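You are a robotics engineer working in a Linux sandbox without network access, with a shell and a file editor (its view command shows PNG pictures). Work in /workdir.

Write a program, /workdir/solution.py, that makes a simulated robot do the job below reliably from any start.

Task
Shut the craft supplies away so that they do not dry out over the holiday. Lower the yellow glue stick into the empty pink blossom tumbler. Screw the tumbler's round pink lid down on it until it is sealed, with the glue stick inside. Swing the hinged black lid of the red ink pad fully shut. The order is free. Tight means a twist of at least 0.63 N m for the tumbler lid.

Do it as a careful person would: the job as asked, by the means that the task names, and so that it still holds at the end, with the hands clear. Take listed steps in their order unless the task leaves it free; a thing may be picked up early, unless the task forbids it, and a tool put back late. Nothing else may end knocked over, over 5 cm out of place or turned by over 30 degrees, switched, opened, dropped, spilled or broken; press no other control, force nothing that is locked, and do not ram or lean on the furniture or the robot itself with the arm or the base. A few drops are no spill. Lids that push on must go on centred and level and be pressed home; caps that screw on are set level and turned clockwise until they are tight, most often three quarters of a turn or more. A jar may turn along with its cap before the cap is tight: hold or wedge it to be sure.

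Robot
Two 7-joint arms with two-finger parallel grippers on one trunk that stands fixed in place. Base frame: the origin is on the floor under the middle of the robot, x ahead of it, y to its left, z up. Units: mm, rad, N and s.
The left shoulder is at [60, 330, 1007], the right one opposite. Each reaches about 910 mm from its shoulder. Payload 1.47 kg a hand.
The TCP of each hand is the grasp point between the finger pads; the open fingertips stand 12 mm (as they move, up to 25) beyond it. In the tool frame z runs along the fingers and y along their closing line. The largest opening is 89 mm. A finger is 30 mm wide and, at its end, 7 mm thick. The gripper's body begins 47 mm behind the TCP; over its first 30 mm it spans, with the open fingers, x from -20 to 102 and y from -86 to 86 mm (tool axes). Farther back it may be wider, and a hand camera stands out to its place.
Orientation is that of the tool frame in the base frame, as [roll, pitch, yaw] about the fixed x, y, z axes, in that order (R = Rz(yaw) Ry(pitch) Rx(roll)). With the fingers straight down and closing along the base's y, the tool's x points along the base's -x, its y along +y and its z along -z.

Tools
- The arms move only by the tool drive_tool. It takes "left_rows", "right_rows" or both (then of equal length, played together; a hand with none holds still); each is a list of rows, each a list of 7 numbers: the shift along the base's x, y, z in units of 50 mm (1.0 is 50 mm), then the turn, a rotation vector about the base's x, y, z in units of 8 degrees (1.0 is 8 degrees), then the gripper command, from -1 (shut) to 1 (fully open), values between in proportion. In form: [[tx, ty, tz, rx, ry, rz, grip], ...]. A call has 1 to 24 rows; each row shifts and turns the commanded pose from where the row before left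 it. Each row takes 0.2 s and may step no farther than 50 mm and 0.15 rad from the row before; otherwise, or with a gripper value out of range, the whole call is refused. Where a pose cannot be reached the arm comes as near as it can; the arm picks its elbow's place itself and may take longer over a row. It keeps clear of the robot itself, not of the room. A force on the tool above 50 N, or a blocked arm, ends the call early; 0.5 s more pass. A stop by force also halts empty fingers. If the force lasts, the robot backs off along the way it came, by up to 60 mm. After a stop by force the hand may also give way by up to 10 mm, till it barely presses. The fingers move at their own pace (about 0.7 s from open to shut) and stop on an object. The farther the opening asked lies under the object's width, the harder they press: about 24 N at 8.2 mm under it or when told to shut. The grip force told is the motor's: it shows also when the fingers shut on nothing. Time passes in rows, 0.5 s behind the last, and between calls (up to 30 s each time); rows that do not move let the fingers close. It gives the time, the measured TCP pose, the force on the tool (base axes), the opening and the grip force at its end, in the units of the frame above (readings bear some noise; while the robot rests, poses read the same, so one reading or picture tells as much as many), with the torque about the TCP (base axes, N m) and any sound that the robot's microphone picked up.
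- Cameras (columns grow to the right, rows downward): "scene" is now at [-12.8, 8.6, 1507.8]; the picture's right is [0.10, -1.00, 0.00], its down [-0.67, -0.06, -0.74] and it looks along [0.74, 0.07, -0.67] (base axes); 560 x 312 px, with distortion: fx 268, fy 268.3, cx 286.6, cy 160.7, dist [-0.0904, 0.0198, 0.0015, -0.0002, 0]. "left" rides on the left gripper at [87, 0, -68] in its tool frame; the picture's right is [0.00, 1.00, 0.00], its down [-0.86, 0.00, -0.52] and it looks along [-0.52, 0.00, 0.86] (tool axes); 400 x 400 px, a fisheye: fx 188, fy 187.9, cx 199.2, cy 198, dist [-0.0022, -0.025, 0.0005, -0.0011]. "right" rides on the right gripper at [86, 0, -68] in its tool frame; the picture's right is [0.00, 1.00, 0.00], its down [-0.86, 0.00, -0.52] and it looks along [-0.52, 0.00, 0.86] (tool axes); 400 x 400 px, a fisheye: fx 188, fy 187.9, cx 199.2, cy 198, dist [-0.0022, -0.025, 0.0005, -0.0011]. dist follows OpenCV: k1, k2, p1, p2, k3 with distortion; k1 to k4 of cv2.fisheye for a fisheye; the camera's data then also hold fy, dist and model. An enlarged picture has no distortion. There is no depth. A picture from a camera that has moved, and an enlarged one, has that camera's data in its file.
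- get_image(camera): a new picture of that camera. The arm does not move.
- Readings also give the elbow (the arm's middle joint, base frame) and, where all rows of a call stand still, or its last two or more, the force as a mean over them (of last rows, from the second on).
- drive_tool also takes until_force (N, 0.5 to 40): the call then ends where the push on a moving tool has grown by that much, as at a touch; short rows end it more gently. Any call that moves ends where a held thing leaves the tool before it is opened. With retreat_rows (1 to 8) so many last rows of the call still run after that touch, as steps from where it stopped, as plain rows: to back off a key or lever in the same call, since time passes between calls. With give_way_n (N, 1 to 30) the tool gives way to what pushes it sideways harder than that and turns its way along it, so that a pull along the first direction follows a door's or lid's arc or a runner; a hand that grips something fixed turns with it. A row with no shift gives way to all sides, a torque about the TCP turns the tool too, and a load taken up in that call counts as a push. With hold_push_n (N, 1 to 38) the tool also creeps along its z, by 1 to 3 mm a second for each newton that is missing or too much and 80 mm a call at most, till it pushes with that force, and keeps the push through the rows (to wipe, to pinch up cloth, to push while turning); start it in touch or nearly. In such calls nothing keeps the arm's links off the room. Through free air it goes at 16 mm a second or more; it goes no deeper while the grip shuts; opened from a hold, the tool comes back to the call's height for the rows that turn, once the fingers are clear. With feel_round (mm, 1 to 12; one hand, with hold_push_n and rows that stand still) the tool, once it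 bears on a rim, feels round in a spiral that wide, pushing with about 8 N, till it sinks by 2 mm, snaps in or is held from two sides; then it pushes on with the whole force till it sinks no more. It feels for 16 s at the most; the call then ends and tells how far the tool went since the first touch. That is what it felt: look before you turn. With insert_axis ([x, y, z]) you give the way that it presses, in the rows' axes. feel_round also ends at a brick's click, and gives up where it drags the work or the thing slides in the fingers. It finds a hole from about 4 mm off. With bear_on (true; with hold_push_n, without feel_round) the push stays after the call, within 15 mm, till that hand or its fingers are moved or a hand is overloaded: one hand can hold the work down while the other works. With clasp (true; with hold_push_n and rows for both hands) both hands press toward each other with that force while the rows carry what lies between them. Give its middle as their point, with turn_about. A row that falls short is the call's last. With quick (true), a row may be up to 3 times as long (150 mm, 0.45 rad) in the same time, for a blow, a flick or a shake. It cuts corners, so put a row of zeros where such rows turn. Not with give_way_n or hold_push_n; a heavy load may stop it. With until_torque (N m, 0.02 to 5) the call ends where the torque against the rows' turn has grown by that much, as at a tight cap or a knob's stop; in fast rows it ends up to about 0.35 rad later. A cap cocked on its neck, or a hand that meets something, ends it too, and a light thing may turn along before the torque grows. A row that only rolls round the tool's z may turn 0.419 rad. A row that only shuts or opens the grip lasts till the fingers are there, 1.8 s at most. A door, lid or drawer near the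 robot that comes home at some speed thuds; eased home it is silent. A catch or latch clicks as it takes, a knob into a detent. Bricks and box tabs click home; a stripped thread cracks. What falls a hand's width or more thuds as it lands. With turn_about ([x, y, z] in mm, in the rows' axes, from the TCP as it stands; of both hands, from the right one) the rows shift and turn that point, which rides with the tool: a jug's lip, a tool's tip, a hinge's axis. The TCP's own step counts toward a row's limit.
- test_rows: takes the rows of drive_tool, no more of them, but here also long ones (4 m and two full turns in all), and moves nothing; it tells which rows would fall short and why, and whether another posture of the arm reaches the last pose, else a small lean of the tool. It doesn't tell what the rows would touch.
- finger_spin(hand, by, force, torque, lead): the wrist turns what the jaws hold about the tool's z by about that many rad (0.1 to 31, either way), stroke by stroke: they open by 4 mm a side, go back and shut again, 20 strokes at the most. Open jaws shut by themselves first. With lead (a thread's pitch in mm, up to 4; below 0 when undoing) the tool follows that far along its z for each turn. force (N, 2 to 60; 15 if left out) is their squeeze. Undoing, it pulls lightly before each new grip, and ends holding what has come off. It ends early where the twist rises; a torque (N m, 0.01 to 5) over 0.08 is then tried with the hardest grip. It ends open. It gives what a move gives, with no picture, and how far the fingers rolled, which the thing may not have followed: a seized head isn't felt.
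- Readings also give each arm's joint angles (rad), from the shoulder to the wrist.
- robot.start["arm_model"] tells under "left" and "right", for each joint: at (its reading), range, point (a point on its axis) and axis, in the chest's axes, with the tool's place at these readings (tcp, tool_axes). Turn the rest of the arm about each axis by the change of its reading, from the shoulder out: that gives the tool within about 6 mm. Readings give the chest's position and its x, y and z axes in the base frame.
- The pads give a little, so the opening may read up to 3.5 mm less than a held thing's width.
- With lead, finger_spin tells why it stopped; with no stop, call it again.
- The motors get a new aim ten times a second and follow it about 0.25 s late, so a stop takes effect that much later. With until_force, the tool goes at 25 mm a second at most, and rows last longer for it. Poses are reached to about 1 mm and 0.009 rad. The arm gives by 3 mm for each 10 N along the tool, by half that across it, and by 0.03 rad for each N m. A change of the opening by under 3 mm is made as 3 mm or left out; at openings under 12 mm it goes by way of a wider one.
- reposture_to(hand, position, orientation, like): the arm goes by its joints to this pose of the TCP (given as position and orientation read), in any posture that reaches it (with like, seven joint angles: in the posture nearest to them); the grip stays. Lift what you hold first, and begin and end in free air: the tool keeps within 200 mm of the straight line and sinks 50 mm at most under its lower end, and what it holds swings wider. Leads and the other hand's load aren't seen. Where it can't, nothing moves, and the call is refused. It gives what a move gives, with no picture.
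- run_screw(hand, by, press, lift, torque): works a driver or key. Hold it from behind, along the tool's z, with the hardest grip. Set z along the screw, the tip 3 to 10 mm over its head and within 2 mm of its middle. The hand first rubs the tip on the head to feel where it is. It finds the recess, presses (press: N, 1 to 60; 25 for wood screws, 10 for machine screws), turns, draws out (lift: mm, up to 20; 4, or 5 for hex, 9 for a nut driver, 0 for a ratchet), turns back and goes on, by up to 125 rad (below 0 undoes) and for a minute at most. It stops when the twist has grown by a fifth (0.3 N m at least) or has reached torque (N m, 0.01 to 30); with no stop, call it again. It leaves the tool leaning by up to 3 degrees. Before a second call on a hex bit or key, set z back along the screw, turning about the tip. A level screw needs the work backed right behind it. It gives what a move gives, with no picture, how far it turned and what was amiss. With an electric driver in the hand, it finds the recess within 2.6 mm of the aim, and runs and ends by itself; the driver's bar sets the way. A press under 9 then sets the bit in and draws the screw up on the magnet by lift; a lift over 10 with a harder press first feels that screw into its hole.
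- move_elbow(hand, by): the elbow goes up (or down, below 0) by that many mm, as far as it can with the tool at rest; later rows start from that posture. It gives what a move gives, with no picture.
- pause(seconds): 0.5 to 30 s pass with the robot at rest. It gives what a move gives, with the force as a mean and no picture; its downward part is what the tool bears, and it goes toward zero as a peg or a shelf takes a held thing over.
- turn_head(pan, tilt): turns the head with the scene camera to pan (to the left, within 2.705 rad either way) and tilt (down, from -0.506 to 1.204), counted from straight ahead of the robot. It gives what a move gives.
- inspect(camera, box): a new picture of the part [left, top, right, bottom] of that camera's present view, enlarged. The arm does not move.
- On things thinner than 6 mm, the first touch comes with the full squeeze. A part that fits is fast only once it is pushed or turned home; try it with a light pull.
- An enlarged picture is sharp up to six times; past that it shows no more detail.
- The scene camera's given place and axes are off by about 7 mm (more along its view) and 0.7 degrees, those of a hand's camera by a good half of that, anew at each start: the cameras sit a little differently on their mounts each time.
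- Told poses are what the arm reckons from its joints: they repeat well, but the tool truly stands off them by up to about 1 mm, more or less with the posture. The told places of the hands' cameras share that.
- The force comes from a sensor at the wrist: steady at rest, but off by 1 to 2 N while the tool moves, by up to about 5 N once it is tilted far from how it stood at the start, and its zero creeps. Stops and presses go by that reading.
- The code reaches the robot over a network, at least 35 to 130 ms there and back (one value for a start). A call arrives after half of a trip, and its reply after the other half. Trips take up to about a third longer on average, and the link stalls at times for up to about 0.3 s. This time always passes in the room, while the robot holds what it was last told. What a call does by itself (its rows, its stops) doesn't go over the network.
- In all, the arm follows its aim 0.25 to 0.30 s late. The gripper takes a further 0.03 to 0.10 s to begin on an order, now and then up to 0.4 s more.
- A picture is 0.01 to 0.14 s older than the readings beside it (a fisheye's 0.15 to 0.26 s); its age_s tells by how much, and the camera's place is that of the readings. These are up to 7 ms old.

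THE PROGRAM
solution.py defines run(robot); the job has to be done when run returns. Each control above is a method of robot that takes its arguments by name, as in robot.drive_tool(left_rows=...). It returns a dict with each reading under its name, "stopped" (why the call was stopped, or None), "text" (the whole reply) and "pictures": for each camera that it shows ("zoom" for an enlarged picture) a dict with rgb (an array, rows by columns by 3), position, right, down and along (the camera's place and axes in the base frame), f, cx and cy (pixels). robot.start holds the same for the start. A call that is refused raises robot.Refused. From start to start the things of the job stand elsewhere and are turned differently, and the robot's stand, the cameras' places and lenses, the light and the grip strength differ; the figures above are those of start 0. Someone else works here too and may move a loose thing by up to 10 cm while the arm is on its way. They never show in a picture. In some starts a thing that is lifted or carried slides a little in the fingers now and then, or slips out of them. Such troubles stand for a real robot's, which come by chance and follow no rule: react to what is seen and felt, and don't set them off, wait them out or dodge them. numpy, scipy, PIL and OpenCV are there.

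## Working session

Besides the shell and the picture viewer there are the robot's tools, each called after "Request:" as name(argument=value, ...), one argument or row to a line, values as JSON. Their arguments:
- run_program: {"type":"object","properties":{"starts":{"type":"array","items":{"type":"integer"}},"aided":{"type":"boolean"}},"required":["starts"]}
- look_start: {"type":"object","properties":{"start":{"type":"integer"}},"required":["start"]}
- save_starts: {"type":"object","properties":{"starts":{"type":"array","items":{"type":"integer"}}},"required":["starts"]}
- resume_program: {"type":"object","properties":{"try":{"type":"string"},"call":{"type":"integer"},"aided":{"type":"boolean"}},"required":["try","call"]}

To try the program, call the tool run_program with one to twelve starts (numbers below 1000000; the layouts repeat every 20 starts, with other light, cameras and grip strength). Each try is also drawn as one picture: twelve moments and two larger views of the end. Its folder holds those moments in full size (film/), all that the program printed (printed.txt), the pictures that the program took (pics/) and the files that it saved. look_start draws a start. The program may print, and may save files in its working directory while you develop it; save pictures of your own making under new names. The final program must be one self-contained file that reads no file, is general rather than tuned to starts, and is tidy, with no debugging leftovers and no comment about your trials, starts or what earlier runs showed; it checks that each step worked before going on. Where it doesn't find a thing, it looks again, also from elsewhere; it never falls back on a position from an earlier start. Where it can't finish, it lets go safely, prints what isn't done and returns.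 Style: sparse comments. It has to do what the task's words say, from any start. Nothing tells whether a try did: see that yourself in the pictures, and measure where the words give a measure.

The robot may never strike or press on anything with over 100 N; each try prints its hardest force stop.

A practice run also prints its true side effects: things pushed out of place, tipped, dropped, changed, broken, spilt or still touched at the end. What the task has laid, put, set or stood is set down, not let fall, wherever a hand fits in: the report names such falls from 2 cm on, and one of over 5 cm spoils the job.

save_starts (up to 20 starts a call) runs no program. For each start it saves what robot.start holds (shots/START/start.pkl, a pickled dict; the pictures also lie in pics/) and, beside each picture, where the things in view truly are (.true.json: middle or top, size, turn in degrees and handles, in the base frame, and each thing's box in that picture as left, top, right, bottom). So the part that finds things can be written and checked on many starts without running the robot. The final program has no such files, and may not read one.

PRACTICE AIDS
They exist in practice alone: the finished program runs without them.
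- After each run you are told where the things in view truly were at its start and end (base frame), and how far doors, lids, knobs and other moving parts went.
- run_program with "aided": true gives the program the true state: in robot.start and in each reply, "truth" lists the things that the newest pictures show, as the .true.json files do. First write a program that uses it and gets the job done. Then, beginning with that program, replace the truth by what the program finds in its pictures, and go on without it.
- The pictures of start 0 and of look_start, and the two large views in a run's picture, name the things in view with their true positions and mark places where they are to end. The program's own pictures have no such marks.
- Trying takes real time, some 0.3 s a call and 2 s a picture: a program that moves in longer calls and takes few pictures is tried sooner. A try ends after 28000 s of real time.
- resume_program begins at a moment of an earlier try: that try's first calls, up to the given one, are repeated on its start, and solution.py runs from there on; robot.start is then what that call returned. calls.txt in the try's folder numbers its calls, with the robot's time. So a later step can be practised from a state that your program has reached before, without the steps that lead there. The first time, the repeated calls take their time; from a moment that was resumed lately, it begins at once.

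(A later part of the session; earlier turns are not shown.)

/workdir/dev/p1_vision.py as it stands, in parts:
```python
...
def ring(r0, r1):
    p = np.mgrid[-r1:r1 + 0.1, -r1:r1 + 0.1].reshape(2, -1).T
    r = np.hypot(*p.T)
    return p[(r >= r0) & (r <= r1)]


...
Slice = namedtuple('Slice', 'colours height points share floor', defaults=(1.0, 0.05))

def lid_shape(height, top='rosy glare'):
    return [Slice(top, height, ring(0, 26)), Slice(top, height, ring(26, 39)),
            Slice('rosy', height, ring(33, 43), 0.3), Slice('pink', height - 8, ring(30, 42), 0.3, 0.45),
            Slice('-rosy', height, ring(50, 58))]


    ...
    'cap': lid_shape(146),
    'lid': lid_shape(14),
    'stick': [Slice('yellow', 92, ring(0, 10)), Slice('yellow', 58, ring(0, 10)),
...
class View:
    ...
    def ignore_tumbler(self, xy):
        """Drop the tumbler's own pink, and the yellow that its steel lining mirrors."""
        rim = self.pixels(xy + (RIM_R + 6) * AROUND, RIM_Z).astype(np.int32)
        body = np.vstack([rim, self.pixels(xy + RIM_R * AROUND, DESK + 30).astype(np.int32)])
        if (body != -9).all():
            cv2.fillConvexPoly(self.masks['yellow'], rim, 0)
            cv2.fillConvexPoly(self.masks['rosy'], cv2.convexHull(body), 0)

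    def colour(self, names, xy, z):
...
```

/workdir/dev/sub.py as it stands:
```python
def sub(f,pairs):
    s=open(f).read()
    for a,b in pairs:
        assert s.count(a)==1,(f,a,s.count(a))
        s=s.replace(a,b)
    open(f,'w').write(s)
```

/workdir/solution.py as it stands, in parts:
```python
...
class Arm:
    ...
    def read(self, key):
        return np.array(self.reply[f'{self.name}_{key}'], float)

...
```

```bash
cd /workdir && cat > /tmp/e.py <<'EOF'
import sys; sys.path.insert(0,'/workdir/dev')
from sub import sub
sub('/workdir/dev/p1_vision.py', [
("def lid_shape(height, top='rosy glare'):", "def lid_shape(height, top='rosy glare', around='-rosy'):"),
("            Slice('-rosy', height, ring(50, 58))]", "            Slice(around, height, ring(50, 58))]"),
("'lid': lid_shape(14),", "'lid': lid_shape(14, around='-rosy glare'),"),
("""            cv2.fillConvexPoly(self.masks['rosy'], cv2.convexHull(body), 0)
""", """            for name in ('rosy', 'glare'):
                cv2.fillConvexPoly(self.masks[name], cv2.convexHull(body), 0)
"""),
])
EOF
python3 /tmp/e.py; OMP_NUM_THREADS=1 python3 dev/t32.py 040 041 042 046 049 058 | awk '{k=$1; sub(/\/.*/,"",k); if(!(k in s)){s[k]=1; print}}' | sed -E 's/\| (capped )?tumbler [0-9. ]*\[[^]]*\]//g' | cut -c1-170; OMP_NUM_THREADS=1 python3 dev/t29.py 040 041 049 058 | cut -c1-120
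```

```text
040_start303/144_zoom  lid 0.22 [ 864. -272.]  lid 0.26 [780.  88.]
040_start311/268_zoom  lid 0.27 [ 948. -276.]  lid 0.27 [ 944. -260.]
040_start313/186_zoom  lid 0.22 [ 960. -264.]  lid 0.46 [908. -88.]
040_start317/186_zoom  lid 0.24 [ 876. -212.]  lid 0.29 [848. 208.]
041_start1036/155_zoom  lid 0.25 [ 840. -280.]  lid 0.27 [772. 132.]
041_start1057/005_zoom  lid 0.25 [ 888. -216.]  lid 0.96 [ 636. -148.]
042_start2063/156_zoom  lid 0.21 [ 848. -268.]  lid 0.27 [776. 160.]
042_start2126/196_zoom  lid 0.23 [ 896. -276.]  lid 0.35 [ 828. -100.]
042_start2168/223_zoom  lid 0.25 [ 888. -160.]  lid 0.27 [852. 252.]
046_start2336/163_zoom  lid 0.24 [764. -64.]  lid 0.28 [772. -72.]
046_start2357/182_zoom  lid 0.22 [836. -40.]  lid 0.27 [832. -40.]
046_start2404/168_zoom  lid 0.27 [ 960. -372.]  lid 0.28 [ 908. -376.]
046_start2425/157_zoom  lid 0.24 [ 856. -320.]  lid 0.27 [776. 100.]
049_start2500/182_zoom  lid 0.20 [932.  52.]  lid 0.26 [932.  52.]
049_start2542/181_zoom  lid 0.22 [ 936. -200.]  lid 0.26 [896. -24.]
049_start2649/153_zoom  lid 0.21 [ 848. -252.]  lid 0.27 [776. 172.]
049_start2685/154_zoom  lid 0.20 [ 840. -300.]  lid 0.28 [756.  52.]
058_start2628/201_zoom  lid 0.22 [ 896. -132.]  lid 0.27 [868. 212.]
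382 capped 84 min cap score 0.42 false lid max 0.46 open 298 lid scores [72. 72. 72. 75. 75. 76. 76. 76.]
(array([ 706., -104.]), np.float64(0.0))
040_start311/204_zoom cap old 0.94 0.54 [650.1 -29.9] new 0.94 0.47 [652.  -28.9]
041_start311/161_zoom cap old 0.35 0.42 [667.  -62.4] new 0.96 0.34 [667.6 -62.5]
049_start2628/240_right lid old 0.04 0.00 [ 696.9 -114.6] new 0.44 0.92 [ 701.3 -103.9]
049_start2628/273_right lid old 0.01 0.00 [704.7 -94.3] new 0.62 0.90 [ 702.9 -101.5]
049_start2628/309_zoom lid old 0.02 0.00 [ 704.1 -113.8] new 0.61 0.93 [ 697.2 -103.6]
049_start2628/329_right lid old 0.01 0.00 [716.  -88.2] new 0.47 0.88 [ 700.8 -103.2]
049_start2628/342_right lid old 0.01 0.00 [683.  -98.8] new 0.60 0.88 [ 704.1 -101.3]
049_start2628/361_right lid old 0.01 0.00 [690.3 -84.2] new 0.45 0.68 [ 700.7 -103.2]
049_start2628/376_right lid old 0.07 0.00 [ 703.4 -110. ] new 0.45 0.88 [ 698.2 -103. ]
049_start2628/411_right lid old 0.01 0.00 [707.2 -96.5] new 0.53 0.93 [ 702.1 -102.7]
049_start2628/429_right lid old 0.00 0.00 [698.  -82.2] new 0.32 0.66 [ 700.7 -103.1]
058_start2628/122_right lid old 0.10 0.00 [ 697.7 -110.1] new 0.46 0.99 [ 701.3 -103.2]
058_start2628/125_zoom lid old 0.01 0.00 [ 707.5 -101.8] new 0.68 0.97 [ 699.2 -104.7]
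058_start2628/149_right cap old 0.15 0.00 [627.6  37.3] new 0.80 0.50 [617.8  26.4]
058_start2628/151_zoom cap old 0.02 0.00 [635.3  45.1] new 0.77 0.47 [619.2  26.3]
966 166 [[0.0, -0.0, -0.07], [0.0, 0.0, 0.0], [0.17, 0.1, 0.02]]
```

```bash
cd /workdir && dev/build.sh && awk 'length>120' solution.py | head; wc -l solution.py; cp solution.py bak/final3.py; mkdir -p bak/dev7; cp dev/p*.py bak/dev7/; python -c "import ast;ast.parse(open('solution.py').read())"; cat dev/build.sh; sed -n 1,330p solution.py
```

```text
1090 solution.py
1090 solution.py
#!/bin/bash
# usage: build.sh [extra files...]
cd /workdir && cat dev/p1_vision.py dev/p2_arm.py dev/p3_job.py "$@" > solution.py && python3 -c "import ast;ast.parse(open('solution.py').read())" && wc -l solution.py
"""Stow the glue stick in the tumbler, screw the lid tight and shut the ink pad."""
from collections import namedtuple
from contextlib import suppress
from itertools import islice, product

import cv2
import numpy as np
from scipy.optimize import least_squares
from scipy.spatial.transform import Rotation

DESK = 740.0
RIM_Z, RIM_R, MOUTH_R = DESK + 142, 39.0, 36.0
LID_H, LID_R = 23.0, 42.8
STICK_H, STICK_R = 97.0, 12.5
PAD_HINGE, PAD_SIDE, PAD_TOP = 37.0, 57.0, DESK + 18.5
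TIGHT = 0.63
WIDE = 88.8
TRAVEL_Z = 950.0
UP = np.array([0.0, 0.0, 1.0])

Sight = namedtuple('Sight', 'kind xy yaw score')
# yaw: where the hand camera points; lean: fingertips tipped that way; roll: about the fingers.
Pose = namedtuple('Pose', 'p yaw lean roll', defaults=(0.0,))


class Trouble(Exception):
    """A step didn't go as it should and has to be begun again."""


class OutOfReach(Trouble):
    """No pose of a hand suits the thing where it is."""


def heading(angle):
    return np.array([np.cos(angle), np.sin(angle)])


def axes_at(angle):
    return np.array([heading(angle), heading(angle + np.pi / 2)])


def angle_of(v):
    return float(np.arctan2(v[1], v[0]))


def wrap(angle):
    return (angle + np.pi) % (2 * np.pi) - np.pi


def ramp(x, zero, one):
    return np.clip((x - zero) / (one - zero), 0, 1)


def off_way(point, start, end):
    """Distance of a point from the straight way between start and end."""
    way = end - start
    share = np.clip(((point - start) * way).sum(axis=-1) / ((way ** 2).sum(axis=-1) + 1), 0, 1)
    return np.linalg.norm(point - start - share[..., None] * way, axis=-1)


def frame(pose):
    return Rotation.from_euler('ZYZ', [pose.yaw, -pose.lean, -pose.roll]).as_matrix() * [1, -1, -1]


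def moved(pose, by):
    return pose._replace(p=pose.p + by)


def backed(pose, by):
    return moved(pose, -by * frame(pose)[:, 2])


def at_height(pose, z):
    return pose._replace(p=np.r_[pose.p[:2], z])


def between(start, end, steps):
    a, b = (np.r_[pose.p, pose[1:]] for pose in (start, end))
    return [Pose(v[:3], *v[3:]) for v in np.linspace(a, b, steps + 1)]


def ring(r0, r1):
    p = np.mgrid[-r1:r1 + 0.1, -r1:r1 + 0.1].reshape(2, -1).T
    r = np.hypot(*p.T)
    return p[(r >= r0) & (r <= r1)]


def patch(x0, x1, y0, y1):
    """Points of a rectangle and of its mirror image across the x axis."""
    p = np.mgrid[x0:x1 + 0.1, y0:y1 + 0.1].reshape(2, -1).T
    return np.vstack([p, p * [1, -1]])


# A level slice of a shape: its colours ('-' for none of them), its height over the desk,
# its points, the share of them that makes a full match, and what no match at all counts.
Slice = namedtuple('Slice', 'colours height points share floor', defaults=(1.0, 0.05))


def lid_shape(height, top='rosy glare', around='-rosy'):
    return [Slice(top, height, ring(0, 26)), Slice(top, height, ring(26, 39)),
            Slice('rosy', height, ring(33, 43), 0.3), Slice('pink', height - 8, ring(30, 42), 0.3, 0.45),
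            Slice(around, height, ring(50, 58))]


BLOSSOMS = [Slice('pale pink', 4, ring(0, 32)), Slice('pale pink', 90, ring(0, 36)),
            Slice('rosy', 50, ring(0, 30), 0.15), Slice('-pale pink', 0, ring(36, 46), 0.65)]
SHAPES = {
    'tumbler': BLOSSOMS + [Slice('dim', 142, ring(0, 35), 0.4, 0.3)],
    'capped tumbler': BLOSSOMS + lid_shape(146, 'pale pink'),
    'cap': lid_shape(146),
    'lid': lid_shape(14, around='-rosy glare'),
    'stick': [Slice('yellow', 92, ring(0, 10)), Slice('yellow', 58, ring(0, 10)),
              Slice('pale yellow', 30, ring(0, 8), 0.85), Slice('pale yellow', 6, ring(0, 8)),
              Slice('-yellow', 76, ring(30, 36))],
    'lying stick': [Slice('yellow', 17, patch(12, 48, 0, 10)),
                    Slice('pale', 17, patch(-46, 8, 0, 9), 0.8),
                    Slice('yellow', 20, patch(-38, -22, 0, 8), 0.1, 0.85),
                    Slice('-yellow', 17, np.vstack([patch(6, 56, 15, 20), patch(52, 58, 0, 15)])),
                    Slice('-pale', 13, patch(-44, 0, 17, 22), 1.0, 0.7)],
    'pad': [Slice('red', 14, patch(-31, 5, 0, 49)), Slice('-red', 14, patch(-40, -33, 0, 50)),
            Slice('-red', 14, patch(-31, 20, 52, 59)), Slice('dark', 45, patch(42, 45, 0, 52)),
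            Slice('dark', 72, patch(47, 50, 0, 52))],
    'shut pad': [Slice('dark', 15, patch(-34, 34, 0, 53)), Slice('-dark', 10, patch(-34, 34, 60, 68)),
                 Slice('-dark red', 10, np.vstack([patch(-58, -46, 0, 53), patch(46, 58, 0, 53)]))],
}
TURNED = ('lying stick', 'pad', 'shut pad')
TOPS = {'tumbler': 'mouth', 'capped tumbler': 'cap'}

AROUND = heading(np.radians(np.arange(0, 360, 4))).T
# Lowest level, highest level and radius of the cylinder that makes each round outline.
CIRCLES = {'mouth': (RIM_Z, RIM_Z, MOUTH_R),
           'lid': (DESK, DESK + 20, LID_R),
           'cap': (RIM_Z - 10, RIM_Z + 10, LID_R)}


class View:
    """One picture with its camera and soft colour masks."""

    def __init__(self, pic, tool=np.eye(3), mount=np.zeros(6)):
        self.pic, self.tool, self.mount = pic, tool, mount
        self.place, self.axes = self.camera(mount)
        self.rgb = cv2.GaussianBlur(pic['rgb'].astype(np.float32), (0, 0), 0.7)
        log = np.log(self.rgb + 6)
        a, b, v = log[..., 0] - log[..., 1], log[..., 2] - log[..., 1], log.mean(axis=2)
        wood = (abs(a - 0.47) < 0.2) & (abs(b + 0.36) < 0.22)
        if wood.mean() > 0.03:
            a, b = a - np.median(a[wood]) + 0.45, b - np.median(b[wood]) - 0.32
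            v = v - np.median(v[wood])
        else:
            v = v - np.median(v)
        dark = np.maximum(ramp(v, -0.8, -1.1) * ramp(a, 0.7, 0.5),
                          ramp(v, 0.1, -0.2) * ramp(a, 0.2, 0.1) * ramp(b, -0.25, -0.15))
        # Overexposed pink shows only by its slight lack of green.
        red, green, blue = np.moveaxis(self.rgb, -1, 0)
        rosy = ramp(red, 222, 236) * ramp(np.minimum(red, blue) - green, 6, 14)
        pink = ramp(b, 0.0, 0.12) * ramp(a, 0.12, 0.22) * ramp(a, 0.85, 0.7) * (1 - dark)
        self.blue, self.light = b, v
        self.masks = {
            'dark': dark,
            'dim': np.maximum(dark, ramp(v, -0.2, -0.45)),
            'wood': ramp(a, 0.2, 0.27) * ramp(b, -0.08, -0.16) * (1 - dark),
            'pink': pink,
            'rosy': np.maximum(pink, rosy * ramp(a, 0.85, 0.7)),
            'glare': ramp(np.minimum(red, blue), 238, 248),
            'pale': ramp(b, -0.16, -0.06) * ramp(a, 0.6, 0.45) * ramp(v, -0.4, -0.1),
            'yellow': ramp(a + b, -0.12, -0.28) * ramp(a, -0.2, -0.1) * ramp(v, -1.0, -0.7),
            'red': ramp(a, 0.62, 0.78) * ramp(b, -0.2, -0.05),
        }

    def camera(self, mount):
        """Place and axes of the camera, corrected by its error on the tool."""
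        axes = np.array([self.pic[k] for k in ('right', 'down', 'along')], float)
        turn = Rotation.from_rotvec(self.tool @ mount[3:]).as_matrix()
        return np.array(self.pic['position']) + self.tool @ mount[:3], axes @ turn.T

    def pixels(self, xy, z):
        """Where points of a level plane show in the picture; -9 where they can't."""
        pic = self.pic
        p = np.concatenate([xy, np.full(xy.shape[:-1] + (1,), z)], axis=-1)
        x, y, depth = np.moveaxis((p - self.place) @ self.axes.T, -1, 0)
        off = np.hypot(x, y) + 1e-9
        if pic.get('model') == 'fisheye':
            t = np.arctan2(off, depth)
            gain = t * np.polyval([*pic['dist'][::-1], 1], t * t) / off
            gain[t > 1.03] = np.nan
        else:
            gain = 1 / np.where(depth > 1, depth, np.nan)
        uv = np.stack([pic['f'] * x * gain + pic['cx'], pic.get('fy', pic['f']) * y * gain + pic['cy']], axis=-1)
        return np.nan_to_num(uv, nan=-9).astype(np.float32)

    def sample(self, image, xy, z):
        """The image's values at points of a level plane; NaN outside the picture."""
        return cv2.remap(image, self.pixels(xy, z), None, cv2.INTER_LINEAR, borderValue=(np.nan,) * 3)

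    def ignore_tumbler(self, xy):
        """Drop the tumbler's own pink, and the yellow that its steel lining mirrors."""
        rim = self.pixels(xy + (RIM_R + 6) * AROUND, RIM_Z).astype(np.int32)
        body = np.vstack([rim, self.pixels(xy + RIM_R * AROUND, DESK + 30).astype(np.int32)])
        if (body != -9).all():
            cv2.fillConvexPoly(self.masks['yellow'], rim, 0)
            for name in ('rosy', 'glare'):
                cv2.fillConvexPoly(self.masks[name], cv2.convexHull(body), 0)

    def colour(self, names, xy, z):
        mask = np.minimum(sum(self.masks[n] for n in names.lstrip('-').split()), 1)
        seen = self.sample(mask, xy, z)
        return np.nan_to_num(1 - seen if names[0] == '-' else seen)

    def find(self, kind, centre, half, cell=2.0, yaws=None):
        """The best match of a shape within `half` of `centre`."""
        if kind == 'mouth':
            return self.find_mouth(centre, half)
        rim = int(84 / cell)
        span = [np.arange(-(n := int(h / cell) + rim), n + 1) * cell for h in np.broadcast_to(half, 2)]
        grid = np.stack(np.meshgrid(*span, indexing='ij'), axis=-1) + centre
        planes = [self.colour(s.colours, grid, DESK + s.height) for s in SHAPES[kind]]
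        coarse = yaws is None and kind in TURNED
        if yaws is None:
            yaws = np.radians(np.arange(-180, 180, 12)) if coarse else [0.0]
        best = None
        for yaw in yaws:
            score = 1.0
            for plane, part in zip(planes, SHAPES[kind]):
                cells = np.round(part.points @ axes_at(yaw) / cell).astype(int)
                n = abs(cells).max()
                kernel = np.zeros((2 * n + 1, 2 * n + 1), np.float32)
                np.add.at(kernel, tuple((cells + n).T), 1 / len(cells))
                score = score * np.clip(cv2.filter2D(plane, -1, kernel) / part.share, part.floor, 1)
            score = cv2.GaussianBlur(score, (0, 0), 2 / cell)[rim:-rim, rim:-rim]
            i, j = np.unravel_index(score.argmax(), score.shape)
            if best is None or score[i, j] > best.score:
                best = Sight(kind, grid[i + rim, j + rim], float(yaw), float(score[i, j]))
        if coarse:
            return self.find(kind, best.xy, 10, 2.0, best.yaw + np.radians(np.arange(-10, 11, 2)))
        return best

    def find_mouth(self, centre, half):
        """The place where most of a circle is brighter on the steel rim than just inside it."""
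        places = centre + np.mgrid[-half:half + 1:2.0, -half:half + 1:2.0].reshape(2, -1).T
        light = np.array([self.sample(self.light, places[:, None] + r * AROUND[::2], RIM_Z)
                          for r in MOUTH_R + np.linspace(-5.25, 3.75, 5)])
        score = np.nan_to_num(ramp(light[2:] - light[:-2], 0.15, 0.5)).mean(axis=2).max(axis=0)
        return Sight('mouth', places[score.argmax()], 0.0, float(score.max()) ** 2)

    def outline(self, sight):
        """Rays (camera axes) to the edge of the tumbler's mouth or of the lid."""
        low, high, radius = CIRCLES[sight.kind]
        foot = (self.place[:2] - sight.xy) * (high - low) / (self.place[2] - low)
        expected = radius + np.maximum(AROUND @ foot, 0)
        steps = np.arange(-9, 9.01, 0.25)
        xy = sight.xy + AROUND[:, None] * (expected[:, None] + steps)[..., None]
        change = np.nan_to_num(self.sample(self.rgb, xy, high))
        change = np.linalg.norm(change[:, 4:] - change[:, :-4], axis=2)
        if sight.kind == 'mouth':
            profile, least = np.exp(self.sample(self.light, xy, high)), 0.15
        else:
            profile, least = -self.sample(np.maximum(self.masks['rosy'], 0.6 * self.masks['glare']), xy, high), 0.2
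        rise = np.nan_to_num(profile[:, 4:] - profile[:, :-4])
        near = abs(np.arange(rise.shape[1]) - rise.argmax(axis=1)[:, None]) <= 6
        weight = np.maximum(change * near - 0.6 * (change * near).max(axis=1)[:, None], 0) + 1e-9
        edge = sight.xy + AROUND * (expected + weight @ steps[2:-2] / weight.sum(axis=1))[:, None]
        rays = np.c_[edge, np.full(len(edge), high)] - self.place
        return rays[rise.max(axis=1) > least] @ self.axes.T


def fit_circle(looks, sight, mount, calibrate=False):
    """Centre of a round thing from (view, rays) pairs, and on request the camera's mount.

    Also returns the smallest share of outline that agrees in any of the views."""
    low, high, radius = CIRCLES[sight.kind]

    def misses(x):
        found = []
        for view, rays in looks:
            place, axes = view.camera(x[2:] if calibrate else mount)
            d = rays @ axes
            slope = d[:, :2] / d[:, 2:]
            off = place[:2] - slope * place[2] - x[:2]
            z = np.clip(-(off * slope).sum(axis=1) / ((slope ** 2).sum(axis=1) + 1e-9), low, high)
            found.append(np.linalg.norm(off + slope * z[:, None], axis=1) - radius)
        return found

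    def residuals(x):
        if calibrate:
            return np.concatenate(misses(x) + [x[2:] / [4, 4, 4, 0.007, 0.007, 0.007]])
        return np.concatenate([m - x[2] for m in misses(x)] + [0.1 * x[2:]])

    x = np.r_[sight.xy, mount if calibrate else 0.0]
    for scale in (3.0, 0.6):
        x = least_squares(residuals, x, loss='cauchy', f_scale=scale, x_scale='jac').x
    slack = 0.0 if calibrate else x[2]
    agree = min((abs(m - slack) < 1.0).sum() / len(AROUND) for m in misses(x))
    return x[:2], (x[2:] if calibrate else mount), agree


class Arm:
    """One arm: its commanded pose, its checked moves and its camera."""

    def __init__(self, robot, name):
        self.robot, self.name, self.reply = robot, name, robot.start
        self.side = 1 if name == 'left' else -1
        self.shoulder = np.array(robot.start['chest position']) + [60, 330 * self.side, 0]
        self.ready = Pose(np.array([620.0, 400 * self.side, 1080]), 0.0, 0.0)
        self.pose, self.opening = None, WIDE
        self.reach = 714.0
        self.mount = None
        self.load = None
        self.clicks = 0

    def read(self, key):
        return np.array(self.reply[f'{self.name}_{key}'], float)

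    def axes(self):
        return Rotation.from_euler('xyz', self.read('orientation')).as_matrix()

    def bearing(self, p):
        return angle_of(p[:2] - self.shoulder[:2])

    def distance(self, xy):
        return np.linalg.norm(xy - self.shoulder[:2], axis=-1)

    def reaches(self, *poses):
        wrists = (pose.p - frame(pose)[:, 2] * [215, 215, 273] for pose in poses)
        return all(330 < np.linalg.norm(w - self.shoulder) < self.reach for w in wrists)

    def view(self, close=False):
        if close:
            pic = self.robot.inspect(camera=self.name, box=[80, 80, 320, 320])['pictures']['zoom']
        else:
            pic = self.robot.get_image(camera=self.name)['pictures'][self.name]
```

```bash
cd /workdir && sed -n 330,720p solution.py
```

```text
            pic = self.robot.get_image(camera=self.name)['pictures'][self.name]
        return View(pic, frame(self.pose), np.zeros(6) if self.mount is None else self.mount)

    def row(self, shift=np.zeros(3), turn=np.zeros(3)):
        grip = min(1.0, 2 * self.opening / WIDE - 1)
        return [float(v) for v in (*shift / 50, *turn / np.radians(8), grip)]

    def rows(self, start, end, step):
        length, turns = np.linalg.norm(end.p - start.p), abs(np.subtract(end[1:], start[1:]))
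        only_roll = length + turns[:2].sum() < 1e-6
        poses = between(start, end, int(max(length / step, turns.sum() / (0.4 if only_roll else 0.14))) + 1)
        return [self.row(q.p - p.p, Rotation.from_matrix(frame(q) @ frame(p).T).as_rotvec())
                for p, q in zip(poses, poses[1:])]

    def play(self, rows, **options):
        """Run rows; tell why they were stopped, if they were."""
        for i in range(0, len(rows), 24):
            self.reply = self.robot.drive_tool(**{f'{self.name}_rows': rows[i:i + 24]}, **options)
            self.clicks += 'heard: click' in self.reply['text']
            if self.reply['stopped']:
                break
        return self.reply['stopped']

    def resync(self):
        """Take the measured pose as the commanded one, keeping the present roll."""
        x, y, z = (self.axes() @ Rotation.from_rotvec(-self.pose.roll * UP).as_matrix()).T
        p = self.read('position')
        yaw = self.bearing(p) + wrap(angle_of(y) + np.pi / 2 - self.bearing(p))
        self.pose = Pose(p, yaw, float(np.arctan2(x[2], -z[2])), self.pose.roll)

    def drive(self, rows, **options):
        if stopped := self.play(rows, **options):
            self.resync()
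            raise Trouble(stopped.split(';')[0])

    def move(self, *poses, step=48.0, **options):
        """Go through poses in free air, and make sure of arriving."""
        rows = []
        for start, end in zip((self.pose,) + poses, poses):
            rows += self.rows(start, end, step) + [self.row()]
        self.drive(rows, **options)
        self.pose = poses[-1]
        shift = self.pose.p - self.read('position')
        turn = Rotation.from_matrix(frame(self.pose) @ self.axes().T).as_rotvec()
        if 1 < max(np.linalg.norm(shift), 80 * np.linalg.norm(turn)) < 10:
            self.drive([self.row(shift, turn)])
        if np.linalg.norm(self.pose.p - self.read('position')) > 4:
            self.reach -= 6
            self.resync()
            raise Trouble(f'the {self.name} hand fell short')

    def fly(self, pose):
        """Rise above all things, then go to a pose up there."""
        self.move(at_height(self.pose, max(self.pose.p[2], TRAVEL_Z)), pose)

    def touch(self, pose, force):
        """Go straight to a pose, slowly at the end, until something is felt; tell the way that was left."""
        length = np.linalg.norm(pose.p - self.pose.p)
        way = (pose.p - self.pose.p) / length
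        slow = moved(pose, -min(length, 30) * way)
        stopped = self.play(self.rows(self.pose, slow, 25.0) + self.rows(slow, pose, 2.2), until_force=force)
        if not stopped:
            self.pose = pose
            return 0.0
        if 'as much as was asked' not in stopped:
            self.resync()
            raise Trouble(stopped.split(';')[0])
        left = max(float((pose.p - self.read('position')) @ way), 0.01)
        self.pose = moved(pose, -left * way)
        return left

    def ease_in(self, pose, slack, tries):
        """Go straight to a pose, stepping towards any edge that is in the way; tell if it got there."""
        way = (pose.p - self.pose.p) / np.linalg.norm(pose.p - self.pose.p)
        for _ in range(tries):
            free = self.rest()
            left = self.touch(pose, 5.0)
            if left < slack:
                return True
            self.play([self.row(2 * way)])
            force, torque = self.rest() - free
            edge = np.cross(force, torque) * [1, 1, 0]
            pose = moved(pose, 1.3 * edge / (np.linalg.norm(edge) + 0.05))
            clear = moved(self.pose, -4 * way)
            self.pose = moved(self.pose, 2 * way)
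            self.move(clear, moved(pose, -(left + 4) * way))
        return False

    def twist(self, angle, **options):
        turned = self.pose._replace(yaw=self.pose.yaw + angle)
        self.drive(self.rows(self.pose, turned, 1.0) + [self.row()] * 3, **options)
        self.pose = turned

    def fingers(self, opening):
        self.opening = opening
        self.play([self.row()])
        return float(self.read('width'))

    def rest(self):
        """Stand still for a steady reading of force and torque."""
        self.play([self.row()] * 2)
        return np.array([self.read('force'), self.read('ft_torque')])

    def reposture(self, pose, like):
        self.reply = self.robot.reposture_to(
            hand=self.name, position=[float(v) for v in pose.p],
            orientation=[np.pi, -float(pose.lean), float(pose.yaw)], like=like)
        self.pose = pose
        if self.reply['stopped']:
            self.resync()
            raise Trouble(self.reply['stopped'].split(';')[0])

    def park(self):
        """Draw the empty hand out, lift it and take it to its place at the side."""
        if self.pose is self.ready:
            return
        if self.pose is not None:
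            level = self.pose.lean > 1.3
            top = 1050 if level else TRAVEL_Z
            out = backed(self.pose, 110 if level else 65)
            for _ in range(3):
                if self.pose.p[2] < top - 10:
                    self.play(self.rows(self.pose, out, 25.0) + self.rows(out, at_height(out, top), 48.0))
                    self.resync()
            if not level:
                self.opening = WIDE
                self.play(self.rows(self.pose, self.ready, 48.0))
        posture = [-0.1, 0.32, -0.03, 1.31, 0.0, 1.52, -0.13]
        astray = np.linalg.norm(self.read('position') - self.ready.p) > 5
        if astray or abs(self.read('joint angles') - posture).max() > 0.6:
            self.reposture(self.ready, posture)
        self.pose = self.ready


Grasp = namedtuple('Grasp', 'arm pose opening')
# What a hand holds: where it was seen, and the pose and opening that it was taken with.
Load = namedtuple('Load', 'sight pose opening')
WIDTHS = {'tumbler': 77.0, 'lid': 86.5, 'stick': 25.0, 'lying stick': 25.0}
BULK = {'tumbler': (RIM_R, RIM_Z), 'capped tumbler': (44, RIM_Z + 13), 'lid': (44, DESK + LID_H),
        'stick': (13, DESK + STICK_H), 'lying stick': (48, DESK + 25),
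        'pad': (70, DESK + 80), 'shut pad': (60, PAD_TOP)}
# How near to a shoulder and how far from it each thing is handled well.
SPANS = {'tumbler': (490, 678), 'lid': (490, 640), 'stick': (590, 770)}
# How high each thing is carried to another place on the desk.
SKIM = {'tumbler': 18.0, 'lid': 32.0, 'stick': 32.0}
OVER_REACH = 700.0
LEANS = np.arange(0, 0.86, 0.05)
HOVER = 65.0
LIFT = RIM_Z - DESK + 20
SEEN = 0.25


def clearance(poses, opening, things):
    """Least gap between the hand, taken as balls, and the things, taken as posts or boxes."""
    half = opening / 2
    side = np.array([(8, half + 3, 13, 9), (-8, half + 3, 13, 9), (0, half + 8, -13, 17),
                     (0, 62, -60, 24), (0, 25, -100, 40)])
    middle = [(78, 0, -80, 28), (0, 0, -150, 56), (0, 0, -200, 56), (0, 0, -260, 75)]
    balls = np.vstack([side, side * [1, -1, 1, 1], middle])
    centres = np.array([pose.p + balls[:, :3] @ frame(pose).T for pose in poses])
    gaps = [100.0]
    for thing in things:
        radius, top = BULK[thing.kind]
        off = (centres[..., :2] - thing.xy) @ axes_at(thing.yaw).T
        if thing.kind == 'shut pad':
            off, radius = np.maximum(abs(off) - [PAD_HINGE, PAD_SIDE], 0), 0
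        aside = np.maximum(np.linalg.norm(off, axis=-1) - radius, 0)
        gaps.append((np.hypot(aside, np.maximum(centres[..., 2] - top, 0)) - balls[:, 3]).min())
    return min(gaps)


def alike(a, b):
    return np.linalg.norm(a.p - b.p) < 25 and abs(a.yaw - b.yaw) + 3 * abs(a.lean - b.lean) < 0.5


def pose_with(point, offset, yaw, lean):
    """The pose that puts a point of the tool (`offset`, tool axes) on `point`."""
    pose = Pose(np.array(point, float), yaw, lean)
    return moved(pose, -frame(pose) @ offset)


def corner_pose(xy, z, yaw, lean):
    """The pose with the lower corner of the nearly shut fingertips over xy at height z."""
    return pose_with([*xy, z], [-15 if lean > 0.01 else 0, 0, 24.5], yaw, lean)


def aligned(arm, sight):
    """The yaw along a thing's axis that points away from the arm's shoulder."""
    ahead = arm.bearing(sight.xy)
    return ahead + wrap(2 * (sight.yaw - ahead)) / 2


def grasps(arm, sight):
    """Ways for one arm to take a thing from above, as (cost, pose, opening)."""
    ahead = arm.bearing(sight.xy)
    if sight.kind == 'lying stick':
        yaw = aligned(arm, sight)
        # Jaws that come at a slant turn the stick as they shut.
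        for slant, nearer, lean in product((0.0, 0.3, -0.3, 0.6, -0.6), (0, 34), np.arange(0, 1.11, 0.1)):
            pose = corner_pose(sight.xy - nearer * heading(yaw), DESK + 3, yaw + slant, lean)
            yield lean + abs(slant) + 0.01 * nearer, pose, 46 + 55 * abs(slant)
        return
    for turn in np.arange(-2.4, 2.41, 0.3):
        for lean in LEANS[:1 if abs(turn) > 1.0 else None]:
            z, offset, opening = {'tumbler': (RIM_Z - 20 + 4 * lean, 0, WIDE),
                                  'lid': (DESK + 4 + 12.7 * np.cos(lean) + 15 * np.sin(lean), 0, WIDE),
                                  'stick': (DESK + STICK_H - 11, 13, 56.0)}[sight.kind]
            yield lean + 0.1 * abs(turn), pose_with([*sight.xy, z], [0, 0, offset], ahead + turn, lean), opening


def end_grasps(arm, sight):
    """Ways to take the stick by one end, so that the other end can be lowered far."""
    if sight.kind == 'stick':
        yield from (way for way in grasps(arm, sight) if way[1].lean < 0.62)
    elif abs((yaw := aligned(arm, sight)) - arm.bearing(sight.xy)) < 1.1:
        yield abs(yaw - arm.bearing(sight.xy)), corner_pose(sight.xy - 30 * heading(yaw), DESK + 3, yaw, 0.96), 46.0


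def entry(arm, stick, grip, xy):
    """The straightest pose in reach with the fingers and the held stick centred over the tumbler at xy."""
    if stick.kind == 'stick':
        foot, axis = np.r_[stick.xy, DESK], -UP
    else:
        axis = np.r_[heading(grip.yaw), 0]
        foot = np.r_[stick.xy, DESK + STICK_R] + STICK_H / 2 * axis
    foot, axis = (foot - grip.p) @ frame(grip) * [1, 0, 1], axis @ frame(grip)
    across = STICK_R * np.array([axis[2], 0, -axis[0]])
    outline = np.array([[-15, 0, 25], [15, 0, 25], [-15, 0, -24], [15, 0, -24], foot - across, foot + across])
    tilt, options = np.arctan2(axis[0], axis[2]), []
    for lean in np.arange(-0.35, 0.46, 0.025):
        ahead, _, up = frame(Pose(None, 0.0, lean)) @ outline.T
        for turn in np.arange(-2.4, 2.41, 0.3) if np.ptp(ahead) < 60 else ():
            yaw = arm.bearing(xy) + turn
            p = np.r_[xy - (ahead.max() + ahead.min()) / 2 * heading(yaw), RIM_Z + 16 - up[-2:].min()]
            options.append((max(abs(lean), abs(lean + tilt)) + 0.05 * abs(turn), Pose(p, yaw, lean)))
    return next((pose for _, pose in sorted(options, key=lambda o: o[0]) if arm.reaches(pose)), None)


class Job:
    def __init__(self, robot):
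        self.robot = robot
        self.right, self.left = Arm(robot, 'right'), Arm(robot, 'left')
        self.arms = (self.right, self.left)
        self.kinds = {'tumbler': ['tumbler'], 'stick': ['stick', 'lying stick'], 'lid': ['lid'], 'pad': ['pad']}
        self.scene, self.skew, self.things = None, np.zeros(2), {}
        self.refuted = {name: [] for name in self.kinds}
        self.trying, self.failed = [], []
        self.pushed_pad, self.turned = None, 0.0

    # Seeing

    def scene_view(self, pan=0.0, tilt=0.85):
        self.robot.turn_head(pan=pan, tilt=tilt)
        pic = self.robot.start['pictures']['scene']
        rows, columns = pic['rgb'].shape[:2]
        box = np.array([pic['cx'], pic['cy']] * 2) + pic['f'] * np.array([-0.52, -0.29, 0.52, 0.29])
        box = [int(v) for v in np.clip(box, 0, [columns, rows] * 2)]
        zoom = self.robot.inspect(camera='scene', box=box)['pictures']['zoom']
        return View(zoom, mount=np.r_[self.skew, np.zeros(4)])

    def other_views(self):
        self.clear_hands()
        for pan, tilt in ((0.35, 0.9), (-0.35, 0.9), (0.0, 0.65)):
            yield self.scene_view(pan, tilt)
        for arm in self.arms:
            arm.move(Pose(np.array([620.0, 60 * arm.side, 1040]), -0.3 * arm.side, 0.5))
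            view = arm.view()
            arm.park()
            yield view

    def spot(self, view, name):
        """A thing, if it shows within reach and not where a closer look has already missed it."""
        if name != 'tumbler' and self.things['tumbler']:
            view.ignore_tumbler(self.things['tumbler'].xy)
        sights = (view.find(kind, np.array([660.0, 0]), (300, 520), 4.0) for kind in self.kinds[name])
        if name == 'tumbler':
            sights = [max(sights, key=lambda s: s.score)]
        for sight in sights:
            if sight.score > SEEN and all(np.linalg.norm(sight.xy - xy) > 25 for xy in self.refuted[name]):
                return sight
        return None

    def survey(self):
        self.clear_hands()
        self.scene = self.scene_view()
        for name in self.kinds:
            self.things[name] = self.spot(self.scene, name)
        if self.things['pad'] is None and self.pushed_pad:
            sight = self.scene.find('shut pad', self.pushed_pad.xy, 120, 4.0)
            self.things['pad'] = sight if sight.score > SEEN else None
        if self.things['tumbler'] and self.things['tumbler'].kind == 'capped tumbler':
            self.things['lid'] = None

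    def need(self, name):
        """The rough place of a thing, looking from elsewhere if the survey missed it."""
        if self.things[name] is None:
            self.things[name] = next(filter(None, (self.spot(v, name) for v in self.other_views())), None)
        if self.things[name] is None:
            self.refuted[name].clear()
            raise Trouble(f'the {name} is nowhere to be seen')
        return self.things[name]

    def others(self, name):
        return [t for n, t in self.things.items() if t and n != name]

    def look(self, arm, name, close=False):
        """Find a thing again in a hand's camera, round ones to the millimetre."""
        near = self.things[name]
        kinds = self.kinds[name] if name == 'stick' else [TOPS.get(near.kind, near.kind)]
        view = arm.view(close)
        # From above, the cap of a lying stick also passes for a standing one.
        sight = max((view.find(kind, near.xy, 40 if close else 110) for kind in kinds),
                    key=lambda s: s.score * (1 + 0.55 * (s.kind == 'lying stick') + 0.15 * (s.kind == near.kind)))
        found = sight.score > SEEN
        if found and sight.kind in CIRCLES:
            xy, _, agree = fit_circle([(view, view.outline(sight))], sight, view.mount)
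            sight, found = near._replace(xy=xy), agree > (0.25 if sight.kind == 'cap' else 0.4)
        if not found:
            self.refuted[name].append(near.xy)
            raise Trouble(f'the {name} is not where it was seen')
        self.things[name] = sight
        return sight

    def calibrate(self, arm):
        """Learn how the camera sits on the hand by rolling it over the tumbler."""
        tumbler, base, looks = self.things['tumbler'], arm.pose, []
        for roll in (1.5, -1.5, 0.0):
            arm.move(base._replace(roll=roll))
            view = arm.view(close=True)
            sight = view.find(TOPS[tumbler.kind], tumbler.xy, 30)
            looks.append((view, view.outline(sight)))
        _, mount, agree = fit_circle(looks, sight, np.zeros(6), calibrate=True)
        if agree < 0.5 or np.linalg.norm(mount[:3]) > 22:
            raise Trouble('the views of the tumbler disagree')
        arm.mount = mount

    def close_in(self, name, plan, arm):
        """Hover over a thing until two looks agree on its place, and give the grasp for it."""
        rough = self.things[name]
        _, pose, arm.opening = plan(rough, [arm])
        self.trying = [(arm, pose)]
        arm.fly(at_height(backed(pose, HOVER), TRAVEL_Z))
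        sight = self.look(arm, name)
        off = sight.xy - rough.xy
        if sight.kind == rough.kind != 'lying stick' and np.linalg.norm(off) > 22:
            if np.linalg.norm(self.skew + off) < 45:
                self.skew = self.skew + off
            raise Trouble(f'the {name} is not where it was seen')
        for _ in range(4):
            _, pose, arm.opening = plan(sight, [arm])
            hover = backed(pose, HOVER)
            if abs(hover.yaw - arm.pose.yaw) + abs(hover.lean - arm.pose.lean) > 0.15:
                arm.fly(at_height(hover, TRAVEL_Z))
            arm.move(at_height(hover, max(arm.pose.p[2], hover.p[2])), hover, until_force=10.0)
            if name == 'tumbler' and arm.mount is None:
                self.calibrate(arm)
            last, sight = sight, self.look(arm, name, close=name != 'pad')
            if sight.kind != last.kind:
                arm.move(at_height(hover, TRAVEL_Z))
            elif np.linalg.norm(sight.xy - last.xy) < (7 if name == 'stick' else 4):
                self.refuted[name].clear()
                return Grasp(arm, moved(pose, np.r_[sight.xy - last.xy, 0]), arm.opening)
        raise Trouble(f'the {name} does not stay in one place')

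    # Handling

    def planner(self, name, ways=grasps, then=lambda arm, sight, pose: True, others=None):
        """Chooses the clearest grasp after which the work can go on, as `then` tells."""
        def plan(sight, arms):
            best, least = None, np.inf
            for arm in arms:
                for cost, pose, opening in ways(arm, sight):
                    failures = sum(a is arm and alike(p, pose) for a, p in self.failed)
                    uncalibrated = arm.mount is None and name in ('tumbler', 'lid')
                    cost += 0.2 * failures + 0.02 * arm.side + 0.15 * uncalibrated
                    hover = backed(pose, HOVER)
                    if cost < least and failures < 3 and arm.reaches(pose, at_height(hover, TRAVEL_Z)):
                        gap = clearance([pose, hover], opening, others or self.others(name))
                        cost += 0.03 * max(0, 20 - gap)
                        if gap > 0 and cost < least and then(arm, sight, pose):
                            best, least = Grasp(arm, pose, opening), cost
            if best is None:
                raise OutOfReach(f'no hand can get at the {name}')
            return best
        return plan

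    def approach(self, name, plan, arms):
        """Close in on a thing with the best arm, the other one out of the way."""
        arm = plan(self.need(name), arms).arm
        self.clear_hands(but=arm)
        return self.close_in(name, plan, arm)
```

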